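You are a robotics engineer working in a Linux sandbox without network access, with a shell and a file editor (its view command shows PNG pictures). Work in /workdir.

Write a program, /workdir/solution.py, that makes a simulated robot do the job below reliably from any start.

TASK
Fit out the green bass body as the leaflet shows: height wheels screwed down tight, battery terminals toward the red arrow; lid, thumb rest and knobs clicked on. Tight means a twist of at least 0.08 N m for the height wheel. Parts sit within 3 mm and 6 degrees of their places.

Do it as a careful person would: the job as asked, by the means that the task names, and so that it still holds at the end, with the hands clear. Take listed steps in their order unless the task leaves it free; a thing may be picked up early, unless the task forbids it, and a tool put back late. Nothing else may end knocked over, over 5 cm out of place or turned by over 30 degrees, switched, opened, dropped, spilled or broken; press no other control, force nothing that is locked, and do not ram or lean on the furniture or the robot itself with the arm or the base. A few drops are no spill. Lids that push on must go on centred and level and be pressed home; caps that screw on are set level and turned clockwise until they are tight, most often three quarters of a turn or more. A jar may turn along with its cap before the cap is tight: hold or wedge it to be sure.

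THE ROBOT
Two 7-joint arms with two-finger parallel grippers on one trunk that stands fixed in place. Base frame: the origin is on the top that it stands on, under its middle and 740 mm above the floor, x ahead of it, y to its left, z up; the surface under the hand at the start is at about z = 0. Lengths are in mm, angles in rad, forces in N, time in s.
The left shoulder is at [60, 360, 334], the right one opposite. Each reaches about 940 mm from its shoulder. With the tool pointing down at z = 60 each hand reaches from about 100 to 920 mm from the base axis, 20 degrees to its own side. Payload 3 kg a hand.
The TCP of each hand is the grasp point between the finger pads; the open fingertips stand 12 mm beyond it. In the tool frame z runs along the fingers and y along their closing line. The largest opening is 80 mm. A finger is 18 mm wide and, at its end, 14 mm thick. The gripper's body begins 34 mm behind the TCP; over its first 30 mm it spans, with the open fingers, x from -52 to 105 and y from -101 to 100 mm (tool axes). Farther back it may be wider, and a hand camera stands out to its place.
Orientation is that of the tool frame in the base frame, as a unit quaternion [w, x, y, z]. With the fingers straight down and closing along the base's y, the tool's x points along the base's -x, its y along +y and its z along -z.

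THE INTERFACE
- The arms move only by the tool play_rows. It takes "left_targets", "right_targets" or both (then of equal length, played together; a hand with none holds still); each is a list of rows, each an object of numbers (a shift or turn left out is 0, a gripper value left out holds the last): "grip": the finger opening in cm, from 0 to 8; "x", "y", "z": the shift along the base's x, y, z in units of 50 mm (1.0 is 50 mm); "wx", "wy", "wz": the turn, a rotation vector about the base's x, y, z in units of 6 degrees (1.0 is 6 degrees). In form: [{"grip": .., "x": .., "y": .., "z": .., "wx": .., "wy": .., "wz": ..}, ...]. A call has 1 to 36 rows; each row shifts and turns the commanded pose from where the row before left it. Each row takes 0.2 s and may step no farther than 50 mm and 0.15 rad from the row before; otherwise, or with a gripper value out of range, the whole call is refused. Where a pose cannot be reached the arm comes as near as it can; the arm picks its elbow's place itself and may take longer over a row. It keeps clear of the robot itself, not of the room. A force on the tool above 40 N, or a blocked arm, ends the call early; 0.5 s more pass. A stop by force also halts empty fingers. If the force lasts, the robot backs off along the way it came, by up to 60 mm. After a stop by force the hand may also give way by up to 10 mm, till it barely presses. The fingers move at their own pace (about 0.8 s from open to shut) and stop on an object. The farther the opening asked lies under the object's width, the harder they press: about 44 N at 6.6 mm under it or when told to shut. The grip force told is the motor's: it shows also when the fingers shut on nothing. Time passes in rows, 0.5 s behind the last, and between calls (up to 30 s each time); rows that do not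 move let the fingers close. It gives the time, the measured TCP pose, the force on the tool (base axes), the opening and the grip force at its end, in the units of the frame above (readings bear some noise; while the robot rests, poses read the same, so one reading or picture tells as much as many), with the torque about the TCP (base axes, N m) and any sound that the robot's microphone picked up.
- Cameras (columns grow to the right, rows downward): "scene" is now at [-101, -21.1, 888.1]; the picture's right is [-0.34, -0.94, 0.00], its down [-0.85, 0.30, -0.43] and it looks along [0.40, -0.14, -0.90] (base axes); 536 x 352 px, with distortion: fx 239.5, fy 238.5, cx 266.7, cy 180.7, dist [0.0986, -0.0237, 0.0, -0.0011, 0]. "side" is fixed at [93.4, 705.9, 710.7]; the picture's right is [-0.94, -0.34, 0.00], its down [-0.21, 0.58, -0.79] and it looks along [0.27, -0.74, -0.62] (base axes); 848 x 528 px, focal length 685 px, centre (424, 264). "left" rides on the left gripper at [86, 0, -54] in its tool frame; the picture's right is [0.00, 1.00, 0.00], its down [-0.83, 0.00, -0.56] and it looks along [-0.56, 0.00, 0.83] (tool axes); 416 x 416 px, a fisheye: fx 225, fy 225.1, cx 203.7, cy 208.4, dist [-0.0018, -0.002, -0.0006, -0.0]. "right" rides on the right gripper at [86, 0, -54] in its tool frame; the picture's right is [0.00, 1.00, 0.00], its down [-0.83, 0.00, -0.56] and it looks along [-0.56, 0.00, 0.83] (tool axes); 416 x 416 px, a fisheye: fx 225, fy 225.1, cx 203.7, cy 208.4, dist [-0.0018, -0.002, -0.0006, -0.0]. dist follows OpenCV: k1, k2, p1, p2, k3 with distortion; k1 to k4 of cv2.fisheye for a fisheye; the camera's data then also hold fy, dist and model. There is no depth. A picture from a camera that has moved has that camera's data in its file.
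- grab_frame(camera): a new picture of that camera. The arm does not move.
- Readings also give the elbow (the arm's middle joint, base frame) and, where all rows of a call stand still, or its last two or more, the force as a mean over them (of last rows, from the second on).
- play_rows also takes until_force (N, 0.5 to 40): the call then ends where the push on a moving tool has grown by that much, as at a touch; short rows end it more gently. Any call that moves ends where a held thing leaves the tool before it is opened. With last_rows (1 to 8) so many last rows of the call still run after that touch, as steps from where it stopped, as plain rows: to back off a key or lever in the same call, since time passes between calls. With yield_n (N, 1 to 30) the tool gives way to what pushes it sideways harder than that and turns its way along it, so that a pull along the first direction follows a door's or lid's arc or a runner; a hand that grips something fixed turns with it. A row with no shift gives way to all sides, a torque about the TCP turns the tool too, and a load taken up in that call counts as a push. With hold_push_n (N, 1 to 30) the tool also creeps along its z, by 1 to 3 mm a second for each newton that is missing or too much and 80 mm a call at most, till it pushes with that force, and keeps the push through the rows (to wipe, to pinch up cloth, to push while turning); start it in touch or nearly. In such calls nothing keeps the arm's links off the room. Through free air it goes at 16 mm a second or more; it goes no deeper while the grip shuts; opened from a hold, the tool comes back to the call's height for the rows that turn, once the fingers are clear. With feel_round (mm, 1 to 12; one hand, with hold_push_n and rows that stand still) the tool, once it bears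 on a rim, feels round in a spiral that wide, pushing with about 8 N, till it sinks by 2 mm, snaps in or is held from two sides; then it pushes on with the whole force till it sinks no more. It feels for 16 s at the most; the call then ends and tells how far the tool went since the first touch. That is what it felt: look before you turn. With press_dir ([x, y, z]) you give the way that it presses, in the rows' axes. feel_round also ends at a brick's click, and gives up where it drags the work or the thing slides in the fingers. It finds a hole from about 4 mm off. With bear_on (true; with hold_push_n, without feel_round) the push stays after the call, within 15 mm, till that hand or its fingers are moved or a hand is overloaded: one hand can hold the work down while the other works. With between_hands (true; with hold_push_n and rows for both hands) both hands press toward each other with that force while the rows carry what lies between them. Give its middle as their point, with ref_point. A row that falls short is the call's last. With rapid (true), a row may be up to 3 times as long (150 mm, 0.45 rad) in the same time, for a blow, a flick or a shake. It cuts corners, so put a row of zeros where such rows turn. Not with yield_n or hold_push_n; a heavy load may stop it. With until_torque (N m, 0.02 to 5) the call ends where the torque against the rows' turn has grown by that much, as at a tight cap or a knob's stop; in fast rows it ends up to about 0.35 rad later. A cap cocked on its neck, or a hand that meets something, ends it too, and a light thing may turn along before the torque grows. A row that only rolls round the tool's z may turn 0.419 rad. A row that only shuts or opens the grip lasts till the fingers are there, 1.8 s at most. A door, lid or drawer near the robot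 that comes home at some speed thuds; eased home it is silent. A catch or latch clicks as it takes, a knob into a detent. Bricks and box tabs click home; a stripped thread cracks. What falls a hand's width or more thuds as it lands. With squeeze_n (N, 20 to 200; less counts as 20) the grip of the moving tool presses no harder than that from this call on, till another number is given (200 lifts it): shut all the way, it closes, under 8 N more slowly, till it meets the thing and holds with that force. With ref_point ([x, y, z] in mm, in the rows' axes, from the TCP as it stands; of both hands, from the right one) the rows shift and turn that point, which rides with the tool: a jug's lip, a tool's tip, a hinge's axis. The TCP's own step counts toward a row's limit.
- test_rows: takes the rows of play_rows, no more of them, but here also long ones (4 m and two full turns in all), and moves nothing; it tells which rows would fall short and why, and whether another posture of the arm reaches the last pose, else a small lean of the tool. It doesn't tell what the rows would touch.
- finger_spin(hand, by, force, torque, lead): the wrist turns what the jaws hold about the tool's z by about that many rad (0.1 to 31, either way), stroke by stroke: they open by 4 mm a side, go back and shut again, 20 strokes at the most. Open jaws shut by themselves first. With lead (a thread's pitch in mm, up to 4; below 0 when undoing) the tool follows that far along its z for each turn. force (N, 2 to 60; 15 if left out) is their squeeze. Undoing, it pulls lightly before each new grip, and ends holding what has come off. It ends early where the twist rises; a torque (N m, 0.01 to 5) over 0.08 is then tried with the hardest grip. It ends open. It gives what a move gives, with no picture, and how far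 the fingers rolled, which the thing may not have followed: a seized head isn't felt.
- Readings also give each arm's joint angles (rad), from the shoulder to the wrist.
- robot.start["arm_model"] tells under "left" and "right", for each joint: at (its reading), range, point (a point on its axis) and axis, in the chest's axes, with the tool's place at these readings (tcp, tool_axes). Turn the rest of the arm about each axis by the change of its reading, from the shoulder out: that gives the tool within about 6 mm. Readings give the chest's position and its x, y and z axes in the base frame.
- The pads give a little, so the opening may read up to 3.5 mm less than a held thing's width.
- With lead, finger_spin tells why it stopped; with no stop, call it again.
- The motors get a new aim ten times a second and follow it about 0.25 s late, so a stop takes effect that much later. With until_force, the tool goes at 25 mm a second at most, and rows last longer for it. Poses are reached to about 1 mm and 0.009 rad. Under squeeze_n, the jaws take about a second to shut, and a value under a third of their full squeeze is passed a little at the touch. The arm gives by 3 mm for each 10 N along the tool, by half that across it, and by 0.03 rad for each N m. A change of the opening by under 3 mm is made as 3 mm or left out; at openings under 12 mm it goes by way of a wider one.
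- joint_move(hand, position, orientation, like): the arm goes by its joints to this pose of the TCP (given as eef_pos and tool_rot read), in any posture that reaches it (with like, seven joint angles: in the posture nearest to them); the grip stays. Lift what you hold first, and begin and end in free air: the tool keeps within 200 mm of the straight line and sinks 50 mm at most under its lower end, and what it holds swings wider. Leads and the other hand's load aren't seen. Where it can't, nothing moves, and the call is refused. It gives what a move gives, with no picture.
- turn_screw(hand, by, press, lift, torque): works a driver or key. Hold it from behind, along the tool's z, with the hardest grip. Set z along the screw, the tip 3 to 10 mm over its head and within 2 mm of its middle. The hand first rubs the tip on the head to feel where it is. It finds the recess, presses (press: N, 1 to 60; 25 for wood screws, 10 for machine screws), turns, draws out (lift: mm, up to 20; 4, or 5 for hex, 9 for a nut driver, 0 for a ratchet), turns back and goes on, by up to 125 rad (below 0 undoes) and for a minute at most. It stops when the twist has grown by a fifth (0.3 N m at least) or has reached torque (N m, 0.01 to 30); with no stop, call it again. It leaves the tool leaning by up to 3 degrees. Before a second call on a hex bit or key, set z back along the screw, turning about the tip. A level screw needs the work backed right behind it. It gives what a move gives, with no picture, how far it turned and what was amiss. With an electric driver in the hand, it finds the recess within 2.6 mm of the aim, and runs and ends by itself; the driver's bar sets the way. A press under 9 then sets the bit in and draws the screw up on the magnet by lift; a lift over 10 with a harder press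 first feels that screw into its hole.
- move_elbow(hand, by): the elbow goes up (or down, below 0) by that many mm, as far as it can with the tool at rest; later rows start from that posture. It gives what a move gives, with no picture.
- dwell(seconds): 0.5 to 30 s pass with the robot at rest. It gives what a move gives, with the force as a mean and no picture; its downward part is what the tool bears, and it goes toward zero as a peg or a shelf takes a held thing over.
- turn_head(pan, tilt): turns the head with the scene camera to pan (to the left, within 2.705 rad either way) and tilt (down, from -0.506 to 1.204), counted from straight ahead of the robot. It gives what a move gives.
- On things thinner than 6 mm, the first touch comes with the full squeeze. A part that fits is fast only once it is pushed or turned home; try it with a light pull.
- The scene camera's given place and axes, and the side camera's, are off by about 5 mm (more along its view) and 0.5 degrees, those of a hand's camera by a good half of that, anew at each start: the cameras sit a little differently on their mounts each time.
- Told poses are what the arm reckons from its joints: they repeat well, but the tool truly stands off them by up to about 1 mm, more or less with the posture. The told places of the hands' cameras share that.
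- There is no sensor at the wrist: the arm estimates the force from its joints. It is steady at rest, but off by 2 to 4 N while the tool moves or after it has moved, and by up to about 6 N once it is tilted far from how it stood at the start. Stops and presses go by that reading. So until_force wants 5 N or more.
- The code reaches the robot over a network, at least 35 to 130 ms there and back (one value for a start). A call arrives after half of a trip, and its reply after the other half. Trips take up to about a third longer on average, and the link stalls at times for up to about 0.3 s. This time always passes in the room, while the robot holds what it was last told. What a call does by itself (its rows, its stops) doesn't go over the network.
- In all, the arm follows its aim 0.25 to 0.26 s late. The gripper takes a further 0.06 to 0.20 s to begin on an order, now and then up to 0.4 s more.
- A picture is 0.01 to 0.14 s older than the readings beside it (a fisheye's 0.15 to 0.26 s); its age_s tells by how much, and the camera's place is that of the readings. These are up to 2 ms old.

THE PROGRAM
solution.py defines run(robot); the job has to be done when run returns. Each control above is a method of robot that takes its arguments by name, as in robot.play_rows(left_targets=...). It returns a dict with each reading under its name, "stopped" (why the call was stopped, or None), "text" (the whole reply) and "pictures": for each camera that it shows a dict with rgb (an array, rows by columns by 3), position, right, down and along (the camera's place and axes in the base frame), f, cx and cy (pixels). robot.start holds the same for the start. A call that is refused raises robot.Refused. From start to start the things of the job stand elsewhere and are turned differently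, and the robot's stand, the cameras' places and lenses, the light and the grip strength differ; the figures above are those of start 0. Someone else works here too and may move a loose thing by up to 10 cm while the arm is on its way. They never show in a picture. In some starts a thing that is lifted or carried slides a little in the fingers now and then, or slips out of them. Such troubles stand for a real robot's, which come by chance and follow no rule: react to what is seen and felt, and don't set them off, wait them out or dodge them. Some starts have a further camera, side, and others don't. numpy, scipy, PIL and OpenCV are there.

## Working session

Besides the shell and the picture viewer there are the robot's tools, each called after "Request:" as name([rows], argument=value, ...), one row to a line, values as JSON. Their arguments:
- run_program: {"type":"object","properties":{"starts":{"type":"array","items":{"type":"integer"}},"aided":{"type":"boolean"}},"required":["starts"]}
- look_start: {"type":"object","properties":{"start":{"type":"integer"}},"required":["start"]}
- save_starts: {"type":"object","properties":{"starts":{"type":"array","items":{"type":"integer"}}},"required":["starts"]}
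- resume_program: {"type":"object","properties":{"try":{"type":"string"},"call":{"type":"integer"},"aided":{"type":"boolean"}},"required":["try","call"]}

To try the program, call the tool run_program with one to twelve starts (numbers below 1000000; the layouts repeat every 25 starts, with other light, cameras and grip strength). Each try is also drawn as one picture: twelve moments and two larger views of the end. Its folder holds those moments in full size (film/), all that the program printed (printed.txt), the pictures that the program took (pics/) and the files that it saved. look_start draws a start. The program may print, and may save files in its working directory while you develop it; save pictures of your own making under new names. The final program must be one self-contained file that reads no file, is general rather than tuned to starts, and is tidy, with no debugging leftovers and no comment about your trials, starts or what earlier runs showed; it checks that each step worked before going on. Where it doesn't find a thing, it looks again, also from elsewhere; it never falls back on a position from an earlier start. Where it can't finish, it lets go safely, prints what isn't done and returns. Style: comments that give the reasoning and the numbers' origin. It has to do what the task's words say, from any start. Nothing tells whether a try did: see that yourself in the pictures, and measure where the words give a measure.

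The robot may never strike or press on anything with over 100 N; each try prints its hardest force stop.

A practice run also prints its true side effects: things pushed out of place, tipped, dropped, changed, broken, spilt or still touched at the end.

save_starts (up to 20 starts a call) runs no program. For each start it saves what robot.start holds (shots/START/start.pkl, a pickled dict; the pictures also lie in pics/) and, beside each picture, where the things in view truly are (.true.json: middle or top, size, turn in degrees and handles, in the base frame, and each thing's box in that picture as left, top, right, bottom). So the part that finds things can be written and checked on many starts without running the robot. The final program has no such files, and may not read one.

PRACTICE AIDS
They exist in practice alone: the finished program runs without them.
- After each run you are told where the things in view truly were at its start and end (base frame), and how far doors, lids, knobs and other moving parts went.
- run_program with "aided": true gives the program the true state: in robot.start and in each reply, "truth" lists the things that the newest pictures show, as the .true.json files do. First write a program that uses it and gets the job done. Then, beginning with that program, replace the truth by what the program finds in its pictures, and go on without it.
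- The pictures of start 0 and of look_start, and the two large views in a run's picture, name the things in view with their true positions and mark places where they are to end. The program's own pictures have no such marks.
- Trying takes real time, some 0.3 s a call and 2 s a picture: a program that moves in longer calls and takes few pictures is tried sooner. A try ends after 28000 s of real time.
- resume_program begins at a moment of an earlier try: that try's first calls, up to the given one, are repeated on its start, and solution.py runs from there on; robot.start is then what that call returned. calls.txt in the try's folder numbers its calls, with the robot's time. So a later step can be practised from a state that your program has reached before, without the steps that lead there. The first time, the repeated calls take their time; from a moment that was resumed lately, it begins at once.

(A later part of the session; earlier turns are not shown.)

View /tmp/a.png

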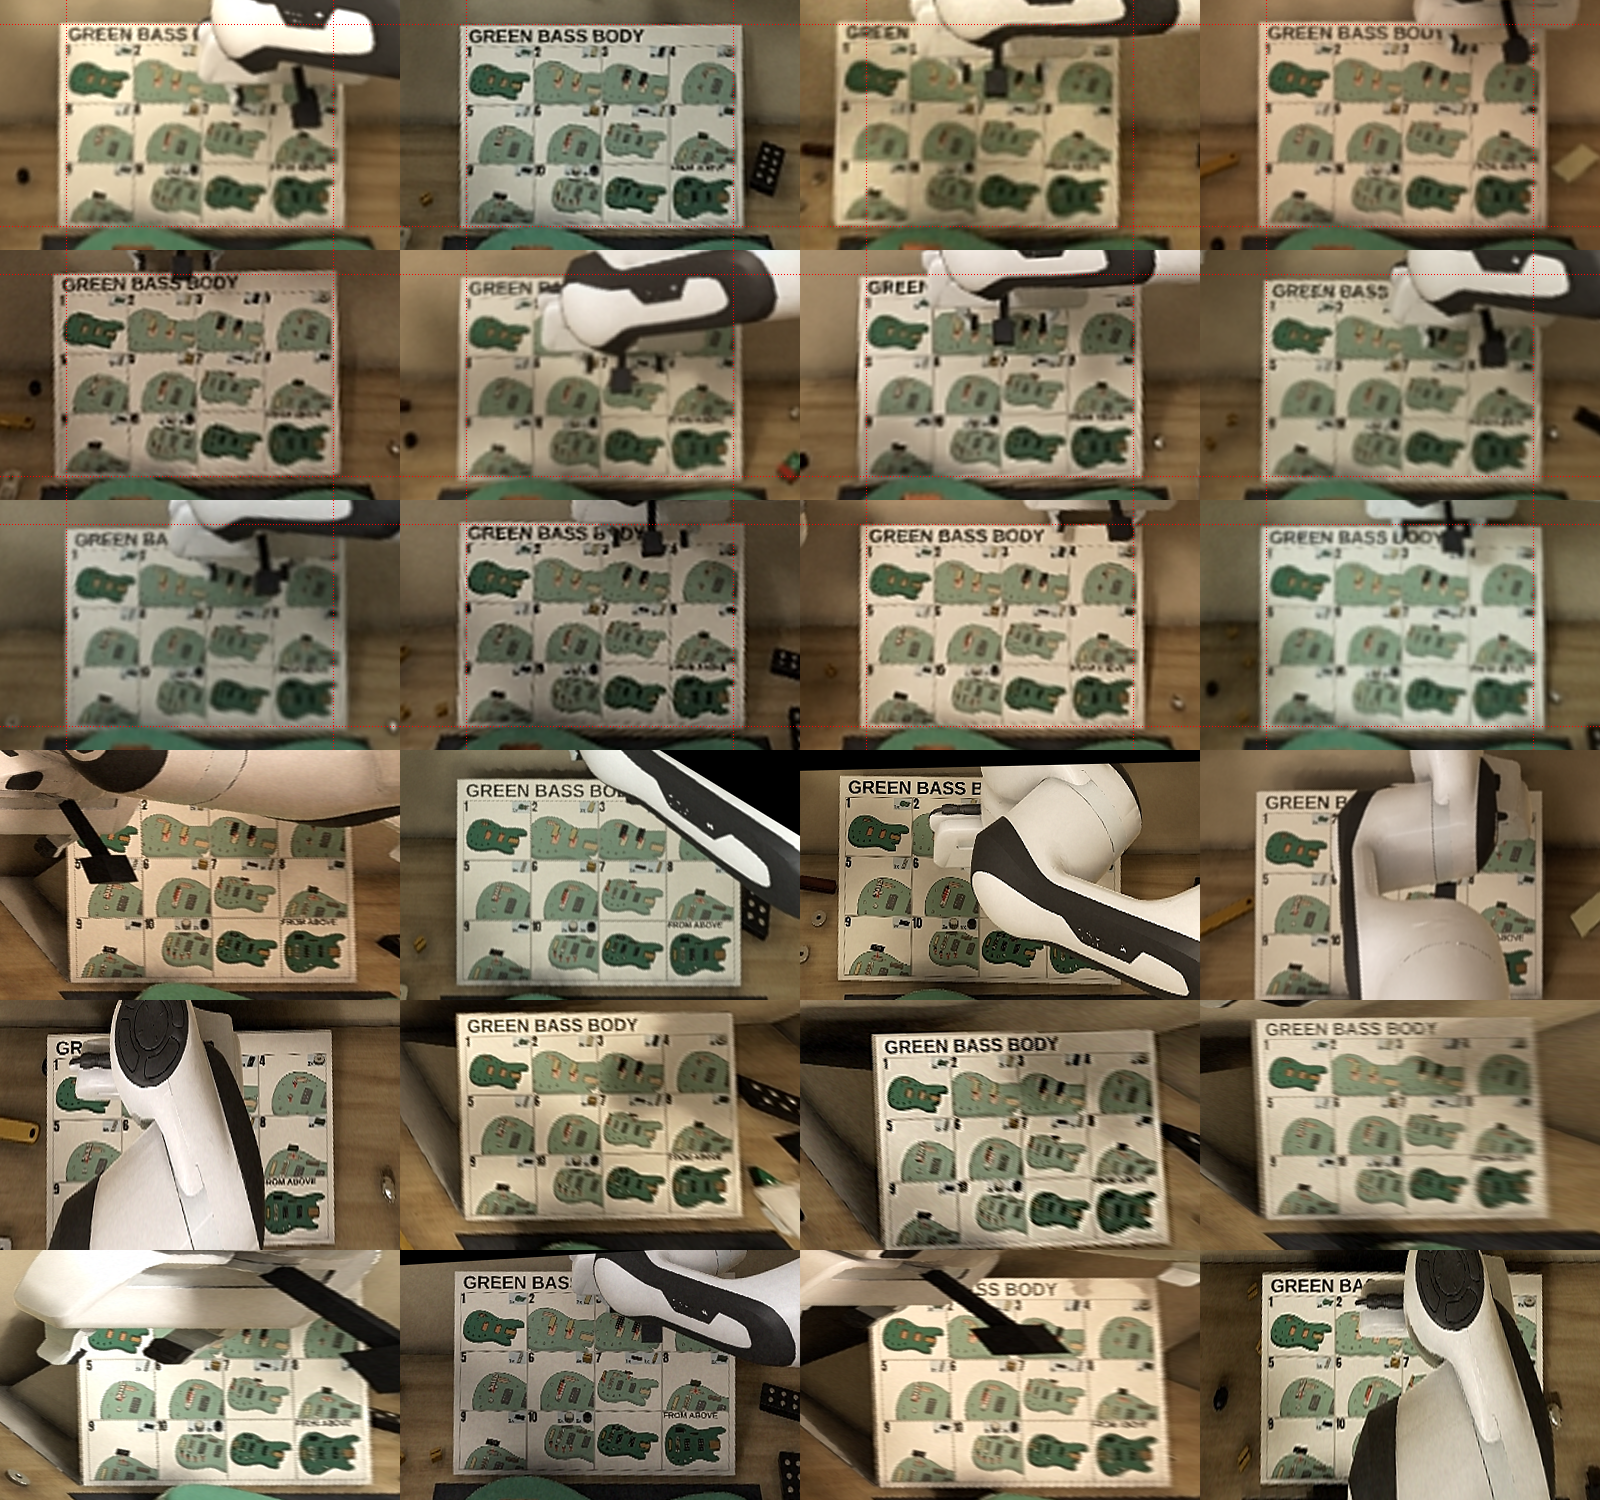

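```bash
mkdir -p /workdir/dev/src; cd /workdir/dev; cat > src/10_base.py <<'E'
import time

import cv2
import numpy as np
from scipy.spatial.transform import Rotation

HANDS = ("left", "right")
OTHER = {"left": "right", "right": "left"}
UP = np.array([0.0, 0.0, 1.0])


class Trouble(Exception):
    """A step did not work out; the text says which and how."""


# ---------------------------------------------------------------- frames

def dot(a, b):
    return (a * b).sum(-1)


def length(a):
    return np.sqrt(dot(a, a))


def unit(a):
    return a / np.maximum(length(a), 1e-9)[..., None]


def wrap(degrees, period=360.0):
    return (degrees + period / 2) % period - period / 2


def frame(place=(0, 0, 0), axes=None):
    F = np.eye(4)
    F[:3, 3] = place
    if axes is not None:
        F[:3, :3] = axes
    return F


def inverse(F):
    return frame(-F[:3, :3].T @ F[:3, 3], F[:3, :3].T)


def carry(F, points):
    """Points of the frame F, in the frame that F is given in."""
    return np.asarray(points, float) @ F[:3, :3].T + F[:3, 3]


def turn(axis, degrees):
    return Rotation.from_euler(axis, degrees, degrees=True).as_matrix()


def lying(x, y, z, yaw=0.0):
    """The frame of a thing that lies level."""
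    return frame((x, y, z), turn("z", yaw))


def yaw_of(F):
    """The heading of a level thing, or of a tool that points down."""
    return np.degrees(np.arctan2(-F[0, 1], F[1, 1]))


def tool_at(place, yaw, lean=0.0, roll=0.0):
    """A tool pose. The fingers point down and the camera looks toward yaw. lean swings the
    fingertips that way, about the closing line, which raises the camera; roll tips that line."""
    return frame(place, turn("z", yaw) @ turn("y", -lean) @ turn("x", roll) @ np.diag([-1.0, 1, -1]))


def shifted(F, by):
    return frame(F[:3, 3] + by, F[:3, :3])


def nudged(F, step):
    """F after a shift (mm) and a turn (rad) in its own axes."""
    return F @ frame(step[:3], Rotation.from_rotvec(step[3:]).as_matrix())


# ---------------------------------------------------------------- cameras

# A hand's camera in its tool frame (columns: right, down, along), as the robot's data give it.
MOUNT = frame((86.2, 0, -54.1), np.array([[0, -0.8266, -0.5628], [1, 0, 0], [0, -0.5628, 0.8266]]))


class Shot:
    """A picture with its lens and with the pose that the robot tells for the camera."""

    def __init__(self, picture, hand=None, opening=80.0):
        self.hand, self.opening = hand, opening
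        self.rgb = np.asarray(picture["rgb"], np.float32)
        self.focal = np.array([picture["f"], picture.get("fy", picture["f"])])
        self.centre = np.array([picture["cx"], picture["cy"]])
        self.dist = np.r_[picture.get("dist", []), np.zeros(5)]
        self.fisheye = picture.get("model") == "fisheye"
        u, _, vt = np.linalg.svd(np.array([picture[k] for k in ("right", "down", "along")], float).T)
        self.pose = frame(picture["position"], u @ vt)
        self.tool = self.pose @ inverse(MOUNT)

    def pixels(self, seen):
        """Where points given in the camera's axes show in the picture."""
        x, y, z = np.moveaxis(seen, -1, 0)
        k = self.dist
        if self.fisheye:
            r = np.hypot(x, y) + 1e-9
            t = np.arctan2(r, z)
            s = t * t
            gain = t * (1 + s * (k[0] + s * (k[1] + s * (k[2] + s * k[3])))) / r
            a, b = x * gain, y * gain
        else:
            a, b = x / np.maximum(z, 1), y / np.maximum(z, 1)
            s = np.minimum(a * a + b * b, 3)
            gain = 1 + s * (k[0] + s * (k[1] + s * k[4]))
            a, b = (a * gain + 2 * k[2] * a * b + k[3] * (s + 2 * a * a),
                    b * gain + 2 * k[3] * a * b + k[2] * (s + 2 * b * b))
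        return np.stack([a, b], -1) * self.focal + self.centre

    def project(self, points):
        return self.pixels(carry(inverse(self.pose), points))

    def colours(self, points):
        return sample(self.rgb, self.project(points))


def sample(image, uv, method=cv2.INTER_LINEAR):
    grid = uv.astype(np.float32).reshape(-1, uv.shape[-2], 2)
    values = cv2.remap(image, grid, None, method)
    return values.reshape(uv.shape[:-1] + image.shape[2:])


def plane(xs, ys, z):
    """A level grid of points: rows go by x, columns by y."""
    X, Y = np.meshgrid(xs, ys, indexing="ij")
    return np.stack([X, Y, np.full(X.shape, float(z))], -1)


def in_view(seen, opening=80.0):
    """Whether points in a hand camera's axes lie in its picture, clear of the fingers."""
    r = np.hypot(seen[..., 0], seen[..., 1]) + 1e-9
    angle = np.arctan2(r, seen[..., 2])
    across, along = seen[..., 0] / r * angle, seen[..., 1] / r * angle
    # The frame ends 0.9 rad off the axis and the lens at 1.05; the fingertips stand 0.24 rad
    # below the axis and the gripper's body 0.55, each here with a margin for the mount's play.
    between = np.abs(across) < (opening / 2 - 8) / 115
    return ((angle < 1.0) & (np.abs(across) < 0.87) & (along > -0.89)
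            & (along < np.where(between, 0.5, 0.2)))


# ---------------------------------------------------------------- the arms' kinematics

# Link lengths and joint ranges as robot.start["arm_model"] gives them. The left arm counts its
# four rolling joints the other way round.
SHOULDER = {"left": np.array([60.0, 360, 334]), "right": np.array([60.0, -360, 334])}
MIRROR = {"left": np.array([-1.0, 1, -1, 1, -1, 1, -1]), "right": np.ones(7)}
JOINT_MIN = np.array([-2.862, -1.728, -2.862, 0.105, -2.862, -0.576, -3.648])
JOINT_MAX = np.array([2.862, 1.728, 2.862, 3.037, 2.862, 3.124, 2.077])
UPPER_ARM, FOREARM, ELBOW_SET, WRIST_SET, WRIST_TO_TCP = 316.0, 384.0, 82.5, 88.0, 207.0


def spin(v, axis, angle):
    c, s = np.cos(angle)[..., None], np.sin(angle)[..., None]
    return v * c + np.cross(axis, v) * s + axis * dot(axis, v)[..., None] * (1 - c)


def angle_about(a, b, axis):
    return np.arctan2(dot(np.cross(a, b), axis), dot(a, b))


def arm_shape(hand, joints):
    """For rows of joint angles: the tool frames, and the centres of the spheres of ARM_RADII."""
    q = (np.atleast_2d(joints) * MIRROR[hand]).T
    axis2 = np.stack([-np.sin(q[0]), np.cos(q[0]), 0 * q[0]], -1)
    upper = spin(UP + 0 * axis2, axis2, q[1])
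    axis4 = spin(axis2, upper, q[2])
    fore = spin(upper, axis4, q[3])
    axis6 = spin(axis4, fore, q[4])
    z = spin(fore, axis6, q[5])
    out = np.cross(z, axis6)
    x = spin(-out, z, q[6])
    shoulder = SHOULDER[hand]
    elbow = shoulder + UPPER_ARM * upper + ELBOW_SET * np.cross(axis4, upper)
    wrist = elbow - ELBOW_SET * np.cross(axis4, fore) + FOREARM * fore
    flange = wrist + WRIST_SET * out
    tools = np.tile(np.eye(4), (len(z), 1, 1))
    tools[:, :3] = np.stack([x, np.cross(z, x), z, flange + WRIST_TO_TCP * z], -1)
    spheres = [shoulder + 70 * axis2, shoulder - 70 * axis2,
               shoulder + 100 * upper, shoulder + 180 * upper, shoulder + 260 * upper,
               elbow + 55 * axis4, elbow - 55 * axis4, wrist - 320 * fore, wrist - 250 * fore,
               wrist - 180 * fore + 30 * axis6, wrist - 120 * fore + 70 * axis6,
               wrist - 60 * fore + 78 * axis6, wrist + 78 * axis6, wrist + 25 * axis6,
               wrist, flange - 45 * z, flange]
    return tools, np.stack(spheres, 1)


# Spheres that cover the links from the shoulder to the wrist, sized from pictures of the arms.
ARM_RADII = np.array([60, 60, 58, 58, 58, 58, 58, 56, 56, 50, 40, 42, 52, 52, 48, 47, 47.0])
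LOWER_ARM = slice(9, None)


def postures(hand, tool, count=120):
    """All joint angles that give this tool pose, for `count` readings of the last joint."""
    x, z = tool[:3, 0], tool[:3, 2]
    q7 = np.linspace(-np.pi, np.pi, count, endpoint=False)
    out = spin(np.tile(-x, (count, 1)), z, -q7)
    axis6 = np.cross(out, z)
    reach = tool[:3, 3] - WRIST_TO_TCP * z - WRIST_SET * out - SHOULDER[hand]
    span, reach = length(reach), unit(reach)
    a, b = np.hypot(UPPER_ARM, ELBOW_SET), np.hypot(FOREARM, ELBOW_SET)
    kink_a, kink_b = np.arctan(ELBOW_SET / UPPER_ARM), np.arctan(ELBOW_SET / FOREARM)
    found = []
    with np.errstate(invalid="ignore", divide="ignore"):
        # The triangle of shoulder, elbow and wrist gives the elbow's bend and the angle between
        # the forearm and the line of reach. The forearm also stands square to the sixth axis.
        q4 = np.pi - np.arccos((a * a + b * b - span ** 2) / (2 * a * b)) + kink_a + kink_b
        cone = np.arccos((b * b + span ** 2 - a * a) / (2 * b * span)) + kink_b
        side = np.cross(axis6, reach)
        swing = np.arccos(np.cos(cone) / length(side))
        side = unit(side)
        for way in (1, -1):
            fore = spin(np.cross(side, axis6), axis6, way * swing)
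            axis4 = unit(np.cross(reach, fore))
            upper = spin(fore, axis4, -q4)
            for over in (1, -1):
                q1 = np.arctan2(over * upper[:, 1], over * upper[:, 0])
                axis2 = np.stack([-np.sin(q1), np.cos(q1), 0 * q1], -1)
                found.append(np.stack([q1, over * np.arccos(np.clip(upper[:, 2], -1, 1)),
                                       angle_about(axis2, axis4, upper), q4, angle_about(axis4, axis6, fore),
                                       angle_about(fore, z, axis6), q7], -1))
        q = np.concatenate(found) * MIRROR[hand]
        q[:, 6] -= 2 * np.pi * (q[:, 6] > JOINT_MAX[6])
        return q[((q > JOINT_MIN + 0.04) & (q < JOINT_MAX - 0.04)).all(1)]
E
cat > src/20_room.py <<'E'


# ---------------------------------------------------------------- the room

# The body's frame has its origin on the table under the middle between the two pickup cavities,
# x toward the leaflet and y toward the tail. The bench's surroundings are measured in it too.
BODY_TOP = 45.0
BACK_WALL, RIGHT_WALL, LEFT_EDGE, FRONT_EDGE = 375.0, -628.0, 625.0, -440.0
MAT = (163.0, 241.0)
LEAFLET_FOOT, LEAFLET_TOP, LEAFLET_HALF = np.array([181.0, 0, 0]), np.array([328.0, 0, 267]), 212.0
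TIP = 12.0  # the fingertips stand this far beyond the TCP


def box_gap(points, low, high):
    """The distance of points from a box; below 0 inside."""
    over = np.maximum(np.asarray(low, float) - points, points - np.asarray(high, float))
    return length(np.maximum(over, 0)) + np.minimum(over.max(-1), 0)


def rod_gap(points, start, end, radius):
    start, span = np.asarray(start, float), np.subtract(end, start)
    along = np.clip(dot(points - start, span) / dot(span, span), 0, 1)
    return length(points - start - along[..., None] * span) - radius


def hand_spheres(opening):
    """Spheres (x, y, z, radius in the tool frame) over the gripper, its camera and its fingers."""
    shell = [(x, y, z, 11) for x in (-10, 10) for y in np.linspace(-91, 91, 11) for z in (-45, -90)]
    shell += [(x, y, -67, 11) for x in (-10, 10) for y in (-91, 91)]
    shell += [(-49, y, z, 5) for y in (-14, 0, 14) for z in (-49, -64, -78)]
    shell += [(93, 0, -66, 21), (62, 0, -80, 9), (0, 0, -135, 46), (0, 0, -170, 46)]
    shell += [(0, side * y, -130, 24) for side in (1, -1) for y in (50, 78)]
    # A finger is 18 mm wide and 14 mm thick at its end, and thickens from 16 mm up.
    for side in (1, -1):
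        for x in (-6, 0, 6):
            shell += [(x, side * (opening / 2 + y), z, 3) for y, z in
                      ((3, 9), (11, 9), (3, -3), (11, -3), (17, -13), (23, -24))]
    return np.array(shell, float)


class Room:
    """What the arms have to keep clear of."""

    def __init__(self):
        self.body = None
        self.leaflet = 0.0
        self.leaflet_doubt = 60.0
        self.things = []

    def furniture_gap(self, points):
        """The distance from the walls, the leaflet, the bass body and the next bench's clutter."""
        p = carry(inverse(self.body), points)
        x, y, z = np.moveaxis(p, -1, 0)
        slope = unit(LEAFLET_TOP - LEAFLET_FOOT)
        over = np.stack([z * slope[0] - (x - LEAFLET_FOOT[0]) * slope[2], z - LEAFLET_TOP[2],
                         np.abs(y - self.leaflet) - LEAFLET_HALF - self.leaflet_doubt], -1)
        # The leaflet's face and top do not meet squarely, so only the larger of those two counts.
        face = over[..., :2].max(-1)
        leaflet = np.hypot(np.maximum(face, 0), np.maximum(over[..., 2], 0)) + np.minimum(over.max(-1), 0)
        return np.minimum.reduce([BACK_WALL - x, y - RIGHT_WALL, leaflet,
                                  box_gap(p, (-150, -228, -50), (150, 209, BODY_TOP)),
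                                  box_gap(p, (-900, 740, -50), (900, 2000, 160))])

    def fittings_gap(self, points):
        """The distance from the space that the body's posts and fitted parts may take up."""
        return box_gap(carry(inverse(self.body), points), (-133, -73, 0), (124, 190, BODY_TOP + 28))

    @staticmethod
    def stand_gap(points):
        """The distance from the robot's fixed parts: the camera post and the two arm bases."""
        p = np.array(points, float)
        p[..., 1] = np.abs(p[..., 1])
        return np.minimum.reduce([rod_gap(p, (0, 0, -50), (0, 0, 35), 53),
                                  box_gap(p, (-130, -26, 55), (74, 26, 112)),
                                  rod_gap(p, (-8, 0, 110), (-100, 0, 888), 28),
                                  rod_gap(p, (60, 360, -50), (60, 360, 90), 71),
                                  rod_gap(p, (60, 360, 90), (60, 360, 334), 58),
                                  box_gap(p, (-95, 265, -50), (50, 455, 30)),
                                  box_gap(p, (-90, 285, -50), (50, 435, 100))])

    def things_gap(self, points, but=None):
        gaps = [np.full(points.shape[:-1], 500.0)]
        for thing in self.things:
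            if thing is not but:
                gaps.append(thing.gap(points))
        return np.minimum.reduce(gaps)

    def open_table(self, points):
        """Whether points lie over bare table: off the mat, the leaflet's foot and the edges."""
        p = carry(inverse(self.body), points)
        x, y = p[..., 0], p[..., 1]
        return ((x < BACK_WALL - 6) & (x > FRONT_EDGE) & (y > RIGHT_WALL + 10) & (y < LEFT_EDGE - 8)
                & ((np.abs(x) > MAT[0] + 3) | (np.abs(y) > MAT[1] + 3))
                & ((x < MAT[0]) | (np.abs(y - self.leaflet) > LEAFLET_HALF + 3)))


def spheres_gap(points, centres, radii):
    return (length(points[..., None, :] - centres) - radii).min(-1)


def find_body(shot):
    """The body's frame to some 5 mm, from its three copper-coloured cavities in the green."""
    cell = 2.0
    xs, ys = np.arange(60, 640, cell), np.arange(-520, 520, cell)
    top = shot.colours(plane(xs, ys, BODY_TOP)) + 5
    redness = np.clip((top[..., 0] - top[..., 1]) / (top[..., 0] + top[..., 1]), -0.15, 0.25)
    patch = plane(np.arange(-90, 91) * cell, np.arange(-90, 91) * cell, 0)
    best = (-1.0, None)
    for yaw in range(-30, 31, 2):
        p = patch @ turn("z", yaw)
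        inside = np.minimum.reduce([box_gap(p, (x - a / 2, y - b / 2, -99), (x + a / 2, y + b / 2, 99))
                                    for x, y, a, b in CAVITIES])
        near = (inside < 24).astype(np.float32)
        pattern = (inside < 0) - np.float32((inside < 0).sum() / near.sum()) * near
        match = cv2.matchTemplate(redness, pattern / np.float32((inside < 0).sum()), cv2.TM_CCORR)
        _, score, _, (j, i) = cv2.minMaxLoc(match)
        if score > best[0]:
            best = (score, lying(xs[i + 90], ys[j + 90], 0, yaw))
    return best


def find_leaflet(shot, body):
    """How far the leaflet stands off the body's middle, from the steps at its two white sides."""
    ys = np.arange(-420.0, 420)
    up = np.linspace(0.05, 0.95, 40)[:, None, None]
    points = LEAFLET_FOOT + up * (LEAFLET_TOP - LEAFLET_FOOT) + ys[:, None] * np.array([0, 1, 0])
    white = np.log(shot.colours(carry(body, points))[..., 2] + 5)
    step = np.median(white[:, 10:] - white[:, :-10], 0)
    width = int(2 * LEAFLET_HALF)
    both = np.minimum(step[:-width], -step[width:]) + 0.3 * (step[:-width] - step[width:])
    return both.max(), ys[both.argmax() + 5] + LEAFLET_HALF
E
cat > src/40_move.py <<'E'


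# ---------------------------------------------------------------- moving

TRAVEL = 34.0  # nothing on a travelling hand goes lower: the tallest loose part is 20 mm high


class Arms:
    """Moves the arms clear of the room, in postures of its own choosing."""

    def __init__(self, robot, room):
        self.robot, self.room, self.state = robot, room, robot.start
        self.mount = {hand: MOUNT for hand in HANDS}
        self.bias = {hand: np.zeros(3) for hand in HANDS}
        self.load = {hand: None for hand in HANDS}
        self.moved_at = -1.0

    def joints(self, hand):
        return np.array(self.state[hand + "_joint angles"])

    def opening(self, hand):
        return self.state[hand + "_gripper_width"]

    def force(self, hand):
        return np.array(self.state.get(hand + "_mean force", self.state[hand + "_wrist_force"]))

    def tool(self, hand):
        """The tool's pose, in the same reckoning as the hand's camera."""
        w, x, y, z = self.state[hand + "_tool_rot"]
        return frame(self.state[hand + "_eef_pos"] + self.bias[hand], Rotation.from_quat([x, y, z, w]).as_matrix())

    def call(self, name, **arguments):
        try:
            self.state = getattr(self.robot, name)(**arguments)
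        except self.robot.Refused as why:
            raise Trouble(f"{name} was refused: {why}") from why
        return self.state

    def look(self, camera):
        # A fisheye's picture is up to 0.26 s old; by then the arm should have come to rest.
        time.sleep(0.25)
        picture = self.robot.grab_frame(camera=camera)["pictures"][camera]
        if camera not in HANDS:
            return Shot(picture)
        shot = Shot(picture, camera, self.opening(camera))
        shot.pose = shot.tool @ self.mount[camera]
        self.bias[camera] = shot.tool[:3, 3] - self.state[camera + "_eef_pos"]
        return shot

    # -- clearance

    def outline(self, hand, opening=None):
        """Spheres over a hand and what it holds, in the tool frame."""
        spheres = hand_spheres(self.opening(hand) if opening is None else opening)
        load = self.load[hand]
        return spheres if load is None else np.vstack([spheres, load.spheres()])

    def other_arm(self, hand):
        other = OTHER[hand]
        tools, centres = arm_shape(other, self.joints(other))
        shell = np.array([(0, y, -70, 48) for y in (-65, 0, 65)]
                         + [(93, 0, -66, 25), (0, 0, -140, 60), (0, 35, -10, 32), (0, -35, -10, 32)], float)
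        return np.vstack([centres[0], carry(tools[0], shell[:, :3])]), np.r_[ARM_RADII, shell[:, 3]]

    def gaps(self, hand, joints, outline, others=True):
        """For rows of joint angles: the least distances from the room and from the robot itself."""
        tools, links = arm_shape(hand, joints)
        shell = np.einsum("nij,mj->nmi", tools[:, :3, :3], outline[:, :3]) + tools[:, None, :3, 3]
        points, radii = np.concatenate([links[:, 2:], shell], 1), np.r_[ARM_RADII[2:], outline[:, 3]]
        room = (self.room.furniture_gap(points) - radii).min(1)
        low, low_radii = points[:, 3:], radii[3:]
        own = (self.room.stand_gap(low) - low_radii).min(1)
        low, low_radii = points[:, LOWER_ARM.start - 2:], radii[LOWER_ARM.start - 2:]
        for k in range(3):
            own = np.minimum(own, (length(low - links[:, k, None]) - low_radii - ARM_RADII[k]).min(1))
        if others:
            own = np.minimum(own, (spheres_gap(points, *self.other_arm(hand)) - radii).min(1))
        return room, own, shell

    def hand_gap(self, tool, outline):
        """The least distances of a hand alone from the room and from the robot's stand."""
        points, radii = carry(tool, outline[:, :3]), outline[:, 3]
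        return (self.room.furniture_gap(points) - radii).min(), (self.room.stand_gap(points) - radii).min()

    def strain(self, hand, joints):
        """How poor postures are: elbow swung aside, joints near their ends, links near things."""
        room, own, _ = self.gaps(hand, joints, COARSE_HAND, others=False)
        slack = np.minimum(joints - JOINT_MIN, JOINT_MAX - joints)
        cost = (joints[:, 2] ** 2 + 0.12 * joints[:, 4] ** 2 + 60 * (np.maximum(0.16 - slack, 0) ** 2).sum(1)
                + (np.maximum(30 - room, 0) / 15) ** 2 + (np.maximum(SELF_GAP + 25 - own, 0) / 15) ** 2)
        return np.where((room > 6) & (own > SELF_GAP), cost, np.inf)

    def posture(self, hand, tools, near=None):
        """The cost and the angles of the best posture at tools[0] that leads on through the rest."""
        cost, later = None, None
        for tool in reversed(tools):
            joints = postures(hand, tool)
            joints = joints[np.abs(joints[:, 2]) < 1.9]
            if not len(joints):
                return np.inf, None
            own = self.strain(hand, joints) / len(tools)
            if later is not None:
                apart = np.abs(joints[:, None] - later[None]).max(-1)
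                own = own + np.where(apart < 0.9, cost + apart ** 2, np.inf).min(1)
            cost, later = own, joints
        if near is not None:
            cost = cost + 0.35 * np.abs(later - near).max(1)
        return cost.min(), later[cost.argmin()]

    def way_is_clear(self, hand, start, end):
        """Whether the straight way between two postures keeps its distance from everything."""
        count = int(np.abs(end - start).max() / 0.04) + 3
        way = np.linspace(start, end, count)
        outline = self.outline(hand)
        room, own, shell = self.gaps(hand, way, outline)
        low = np.minimum(shell[..., 2] - TRAVEL + 8, self.room.fittings_gap(shell))
        low = (low - outline[:, 3]).min(1)
        # Next to an end that is itself close to something, no more is asked than that end has.
        moved = np.abs(way - start).max(1), np.abs(way - end).max(1)
        for gap, wanted in ((room, 20), (own, SELF_GAP + 6), (low, 8)):
            need = np.minimum(wanted, np.minimum(gap[0] - 2 + 15 * moved[0], gap[-1] - 2 + 15 * moved[1]))
            if (gap < need).any():
                return False
        return True

    def waypoints(self, hand, start, end):
        """Postures to pass through: above both ends, and on an arc round the arm's base."""
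        found = []
        for joints in (start, end):
            tool = arm_shape(hand, joints)[0][0]
            out = tool[:3, 3] - SHOULDER[hand]
            out[2] = 0
            home = unit(out) * (420 - length(out))
            for by in (60 * UP, 150 * UP, 60 * UP + 0.3 * home, 90 * UP + 0.7 * home, -70 * tool[:3, 2]):
                choice = postures(hand, shifted(tool, by))
                if len(choice):
                    found.append(choice[np.abs(choice - joints).max(1).argmin()])
        bearings = []
        for joints in (start, end):
            out = arm_shape(hand, joints)[0][0, :3, 3] - SHOULDER[hand]
            bearings.append(np.arctan2(out[1], out[0]))
        for bearing in (bearings[0], np.mean(bearings), bearings[1]):
            for radius, height in ((340, 130), (460, 130), (400, 220), (360, 360)):
                place = SHOULDER[hand] * [1, 1, 0] + [radius * np.cos(bearing), radius * np.sin(bearing), height]
                choice = postures(hand, tool_at(place, np.degrees(bearing)))
                upright = choice[(np.abs(choice[:, 2]) + np.abs(choice[:, 4])).argmin()]
                for last in (start[6], (start[6] + end[6]) / 2, end[6]):
                    found.append(np.r_[upright[:6], last])
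        found = np.array(found)
        room, own, _ = self.gaps(hand, found, self.outline(hand))
        return found[(room > 10) & (own > SELF_GAP + 5)]

    def route(self, hand, end):
        """The quickest clear chain of postures to `end`. Ways are checked only once they are wanted."""
        start = self.joints(hand)
        if self.way_is_clear(hand, start, end):
            return [end]
        nodes = np.vstack([start, end, self.waypoints(hand, start, end)])
        apart = np.abs(nodes[:, None] - nodes[None])
        # A joint_move takes 0.8 s and 1.3 s more for each rad of the joint that goes farthest.
        seconds = 0.8 + 1.3 * apart.max(-1) + 0.3 * apart[..., :6].sum(-1)
        seconds[0, 1] = 0
        checked = set()
        for _ in range(400):
            _, before = dijkstra(seconds, indices=0, return_predecessors=True)
            if before[1] < 0:
                break
            chain = [1]
            while chain[0]:
                chain.insert(0, before[chain[0]])
            for a, b in zip(chain, chain[1:]):
                if (a, b) not in checked and not self.way_is_clear(hand, nodes[a], nodes[b]):
                    seconds[a, b] = seconds[b, a] = 0
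                    break
                checked.add((a, b))
            else:
                return list(nodes[chain[1:]])
        raise Trouble(f"no clear way for the {hand} arm")

    # -- moves

    def travel(self, hand, tool, joints):
        """Goes to a tool pose through free air, and arrives in the given posture."""
        chain = self.route(hand, joints)
        for k, like in enumerate(chain):
            goal = tool if k == len(chain) - 1 else arm_shape(hand, like)[0][0]
            x, y, z, w = Rotation.from_matrix(goal[:3, :3]).as_quat().tolist()
            reply = self.call("joint_move", hand=hand, position=(goal[:3, 3] - self.bias[hand]).tolist(),
                              orientation=[w, x, y, z], like=like.tolist())
            if reply["stopped"]:
                raise Trouble(f"the {hand} arm was stopped on its way: {reply['stopped']}")

    def park(self, hand):
        """Holds an arm up over its own side, out of the other's way and of the head's view."""
        bearing = 35 if hand == "left" else 0
        place = SHOULDER[hand] * [1, 1, 0] + turn("z", bearing) @ [330, 0, 340]
        if length(self.tool(hand)[:3, 3] - place) > 10:
            now = self.joints(hand)
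            choice = postures(hand, tool_at(place, bearing))
            joints = choice[(np.abs(choice[:, 2]) + np.abs(choice[:, 4])).argmin()]
            joints[6] = now[6]
            self.travel(hand, arm_shape(hand, joints)[0][0], joints)

    @staticmethod
    def rows(start, goal, step=30.0, grip=None):
        """Rows for a straight move, none longer than `step` mm or 0.12 rad."""
        shift = goal[:3, 3] - start[:3, 3]
        twist = Rotation.from_matrix(goal[:3, :3] @ start[:3, :3].T).as_rotvec()
        count = int(max(1, np.ceil(length(shift) / step), np.ceil(length(twist) / 0.12)))
        values = np.r_[shift / 50, twist / np.radians(6)] / count
        row = dict(zip(("x", "y", "z", "wx", "wy", "wz"), values.tolist()))
        if grip is not None:
            row["grip"] = float(np.clip(grip, 0, 80)) / 10
        return [dict(row) for _ in range(count)]

    def play(self, hand, rows, **options):
        for first in range(0, len(rows), 36):
            reply = self.call("play_rows", **{hand + "_targets": rows[first:first + 36]}, **options)
            if reply["stopped"]:
                break
        return reply

    def slide(self, hand, goal, step=30.0, grip=None, **options):
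        return self.play(hand, self.rows(self.tool(hand), goal, step, grip), **options)

    def can_follow(self, hand, tools):
        """Whether the robot itself expects to get through these poses, one after the other."""
        stations = [self.tool(hand)] + list(tools)
        rows = [row for a, b in zip(stations, stations[1:]) for row in self.rows(a, b, 20)]
        return "fall short" not in self.robot.test_rows(**{hand + "_targets": rows[:36]})["text"]

    def sight(self, hand, eye, points):
        """Whether no furniture and no fixed part of the robot stands between the eye and the points."""
        along = np.linspace(0.03, 0.9, 22)[:, None]
        rays = points[..., None, :] + along * (eye - points)[..., None, :]
        return np.minimum(self.room.furniture_gap(rays), self.room.stand_gap(rays)).min(-1) > 3


SELF_GAP = 12.0
COARSE_HAND = np.array([(0, y, z, 24) for y in (-78, 0, 78) for z in (-58, -130)] + [(93, 0, -66, 21)], float)
E
cat > src/00_head.py <<'E'
from scipy.sparse.csgraph import dijkstra
CAVITIES = ((0, 51, 90.2, 39.2), (0, -51, 90.2, 39.2), (104.2, 104, 28.2, 56.5))
E
cat > build.sh <<'E'
#!/bin/bash
cd /workdir/dev; cat src/*.py > sol.py
E
chmod +x build.sh; ./build.sh; cat > /tmp/m.py <<'E'
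import sys; sys.path.insert(0,'/workdir/dev')
import pickle,time
from sol import *
for s in range(12):
    d=pickle.load(open(f'/workdir/shots/{s}/start.pkl','rb'))
    t=time.time()
    sh=Shot(d['pictures']['scene']); sc,b=find_body(sh)
    print(s,round(sc,3),b[:2,3],yaw_of(b),find_leaflet(sh,b),time.time()-t)
for f in ('005_start1','005_start2'):
    for h,tag,st,p in pickle.load(open(f'/workdir/runs/{f}/log.pkl','rb'))[::7]:
        q=np.array(st[h+'_joint angles']); T=arm_shape(h,q)[0][0]; Q=postures(h,T,720)
        print(length(T[:3,3]-st[h+'_eef_pos']),abs(Q-q).max(1).min())
E
python3 /tmp/m.py
```

```text
0 0.23 [ 332. -174.] -2.0 (np.float32(1.3576938), np.float64(6.0)) 0.33777570724487305
1 0.221 [ 330. -128.] -2.0 (np.float32(1.7208925), np.float64(9.0)) 0.31147074699401855
2 0.225 [380.  76.] -0.0 (np.float32(1.3709146), np.float64(38.0)) 0.30375194549560547
3 0.24 [ 342. -174.] -0.0 (np.float32(0.8195013), np.float64(-3.0)) 0.29427337646484375
4 0.233 [ 286. -134.] -0.0 (np.float32(1.6495411), np.float64(6.0)) 0.29738664627075195
5 0.232 [368.  84.] -0.0 (np.float32(1.4681125), np.float64(0.0)) 0.28664517402648926
6 0.227 [380.  78.] -2.0 (np.float32(1.3042259), np.float64(11.0)) 0.29044151306152344
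7 0.213 [ 314. -172.] -2.0 (np.float32(1.163016), np.float64(8.0)) 0.3072049617767334
8 0.207 [ 378. -128.] -2.0 (np.float32(1.2576959), np.float64(1.0)) 0.30696964263916016
9 0.235 [374.  74.] -0.0 (np.float32(1.1155039), np.float64(-1.0)) 0.2934999465942383
10 0.236 [ 334. -174.] -0.0 (np.float32(2.0139682), np.float64(-3.0)) 0.300595760345459
11 0.203 [ 268. -122.] -2.0 (np.float32(1.6884787), np.float64(7.0)) 0.30248379707336426
0.6356302185513659 0.001855663205032998
0.5014793096355884 0.08825880365921235
0.6362184310413109 0.0034170727428458614
0.2935411623520958 0.007297638527316241
0.28888590901763245 0.016881805170668507
0.4590459566846375 0.005338678225642823
0.3482441193924999 0.002355745973342094
0.6465172116755595 0.1152120174688207
```

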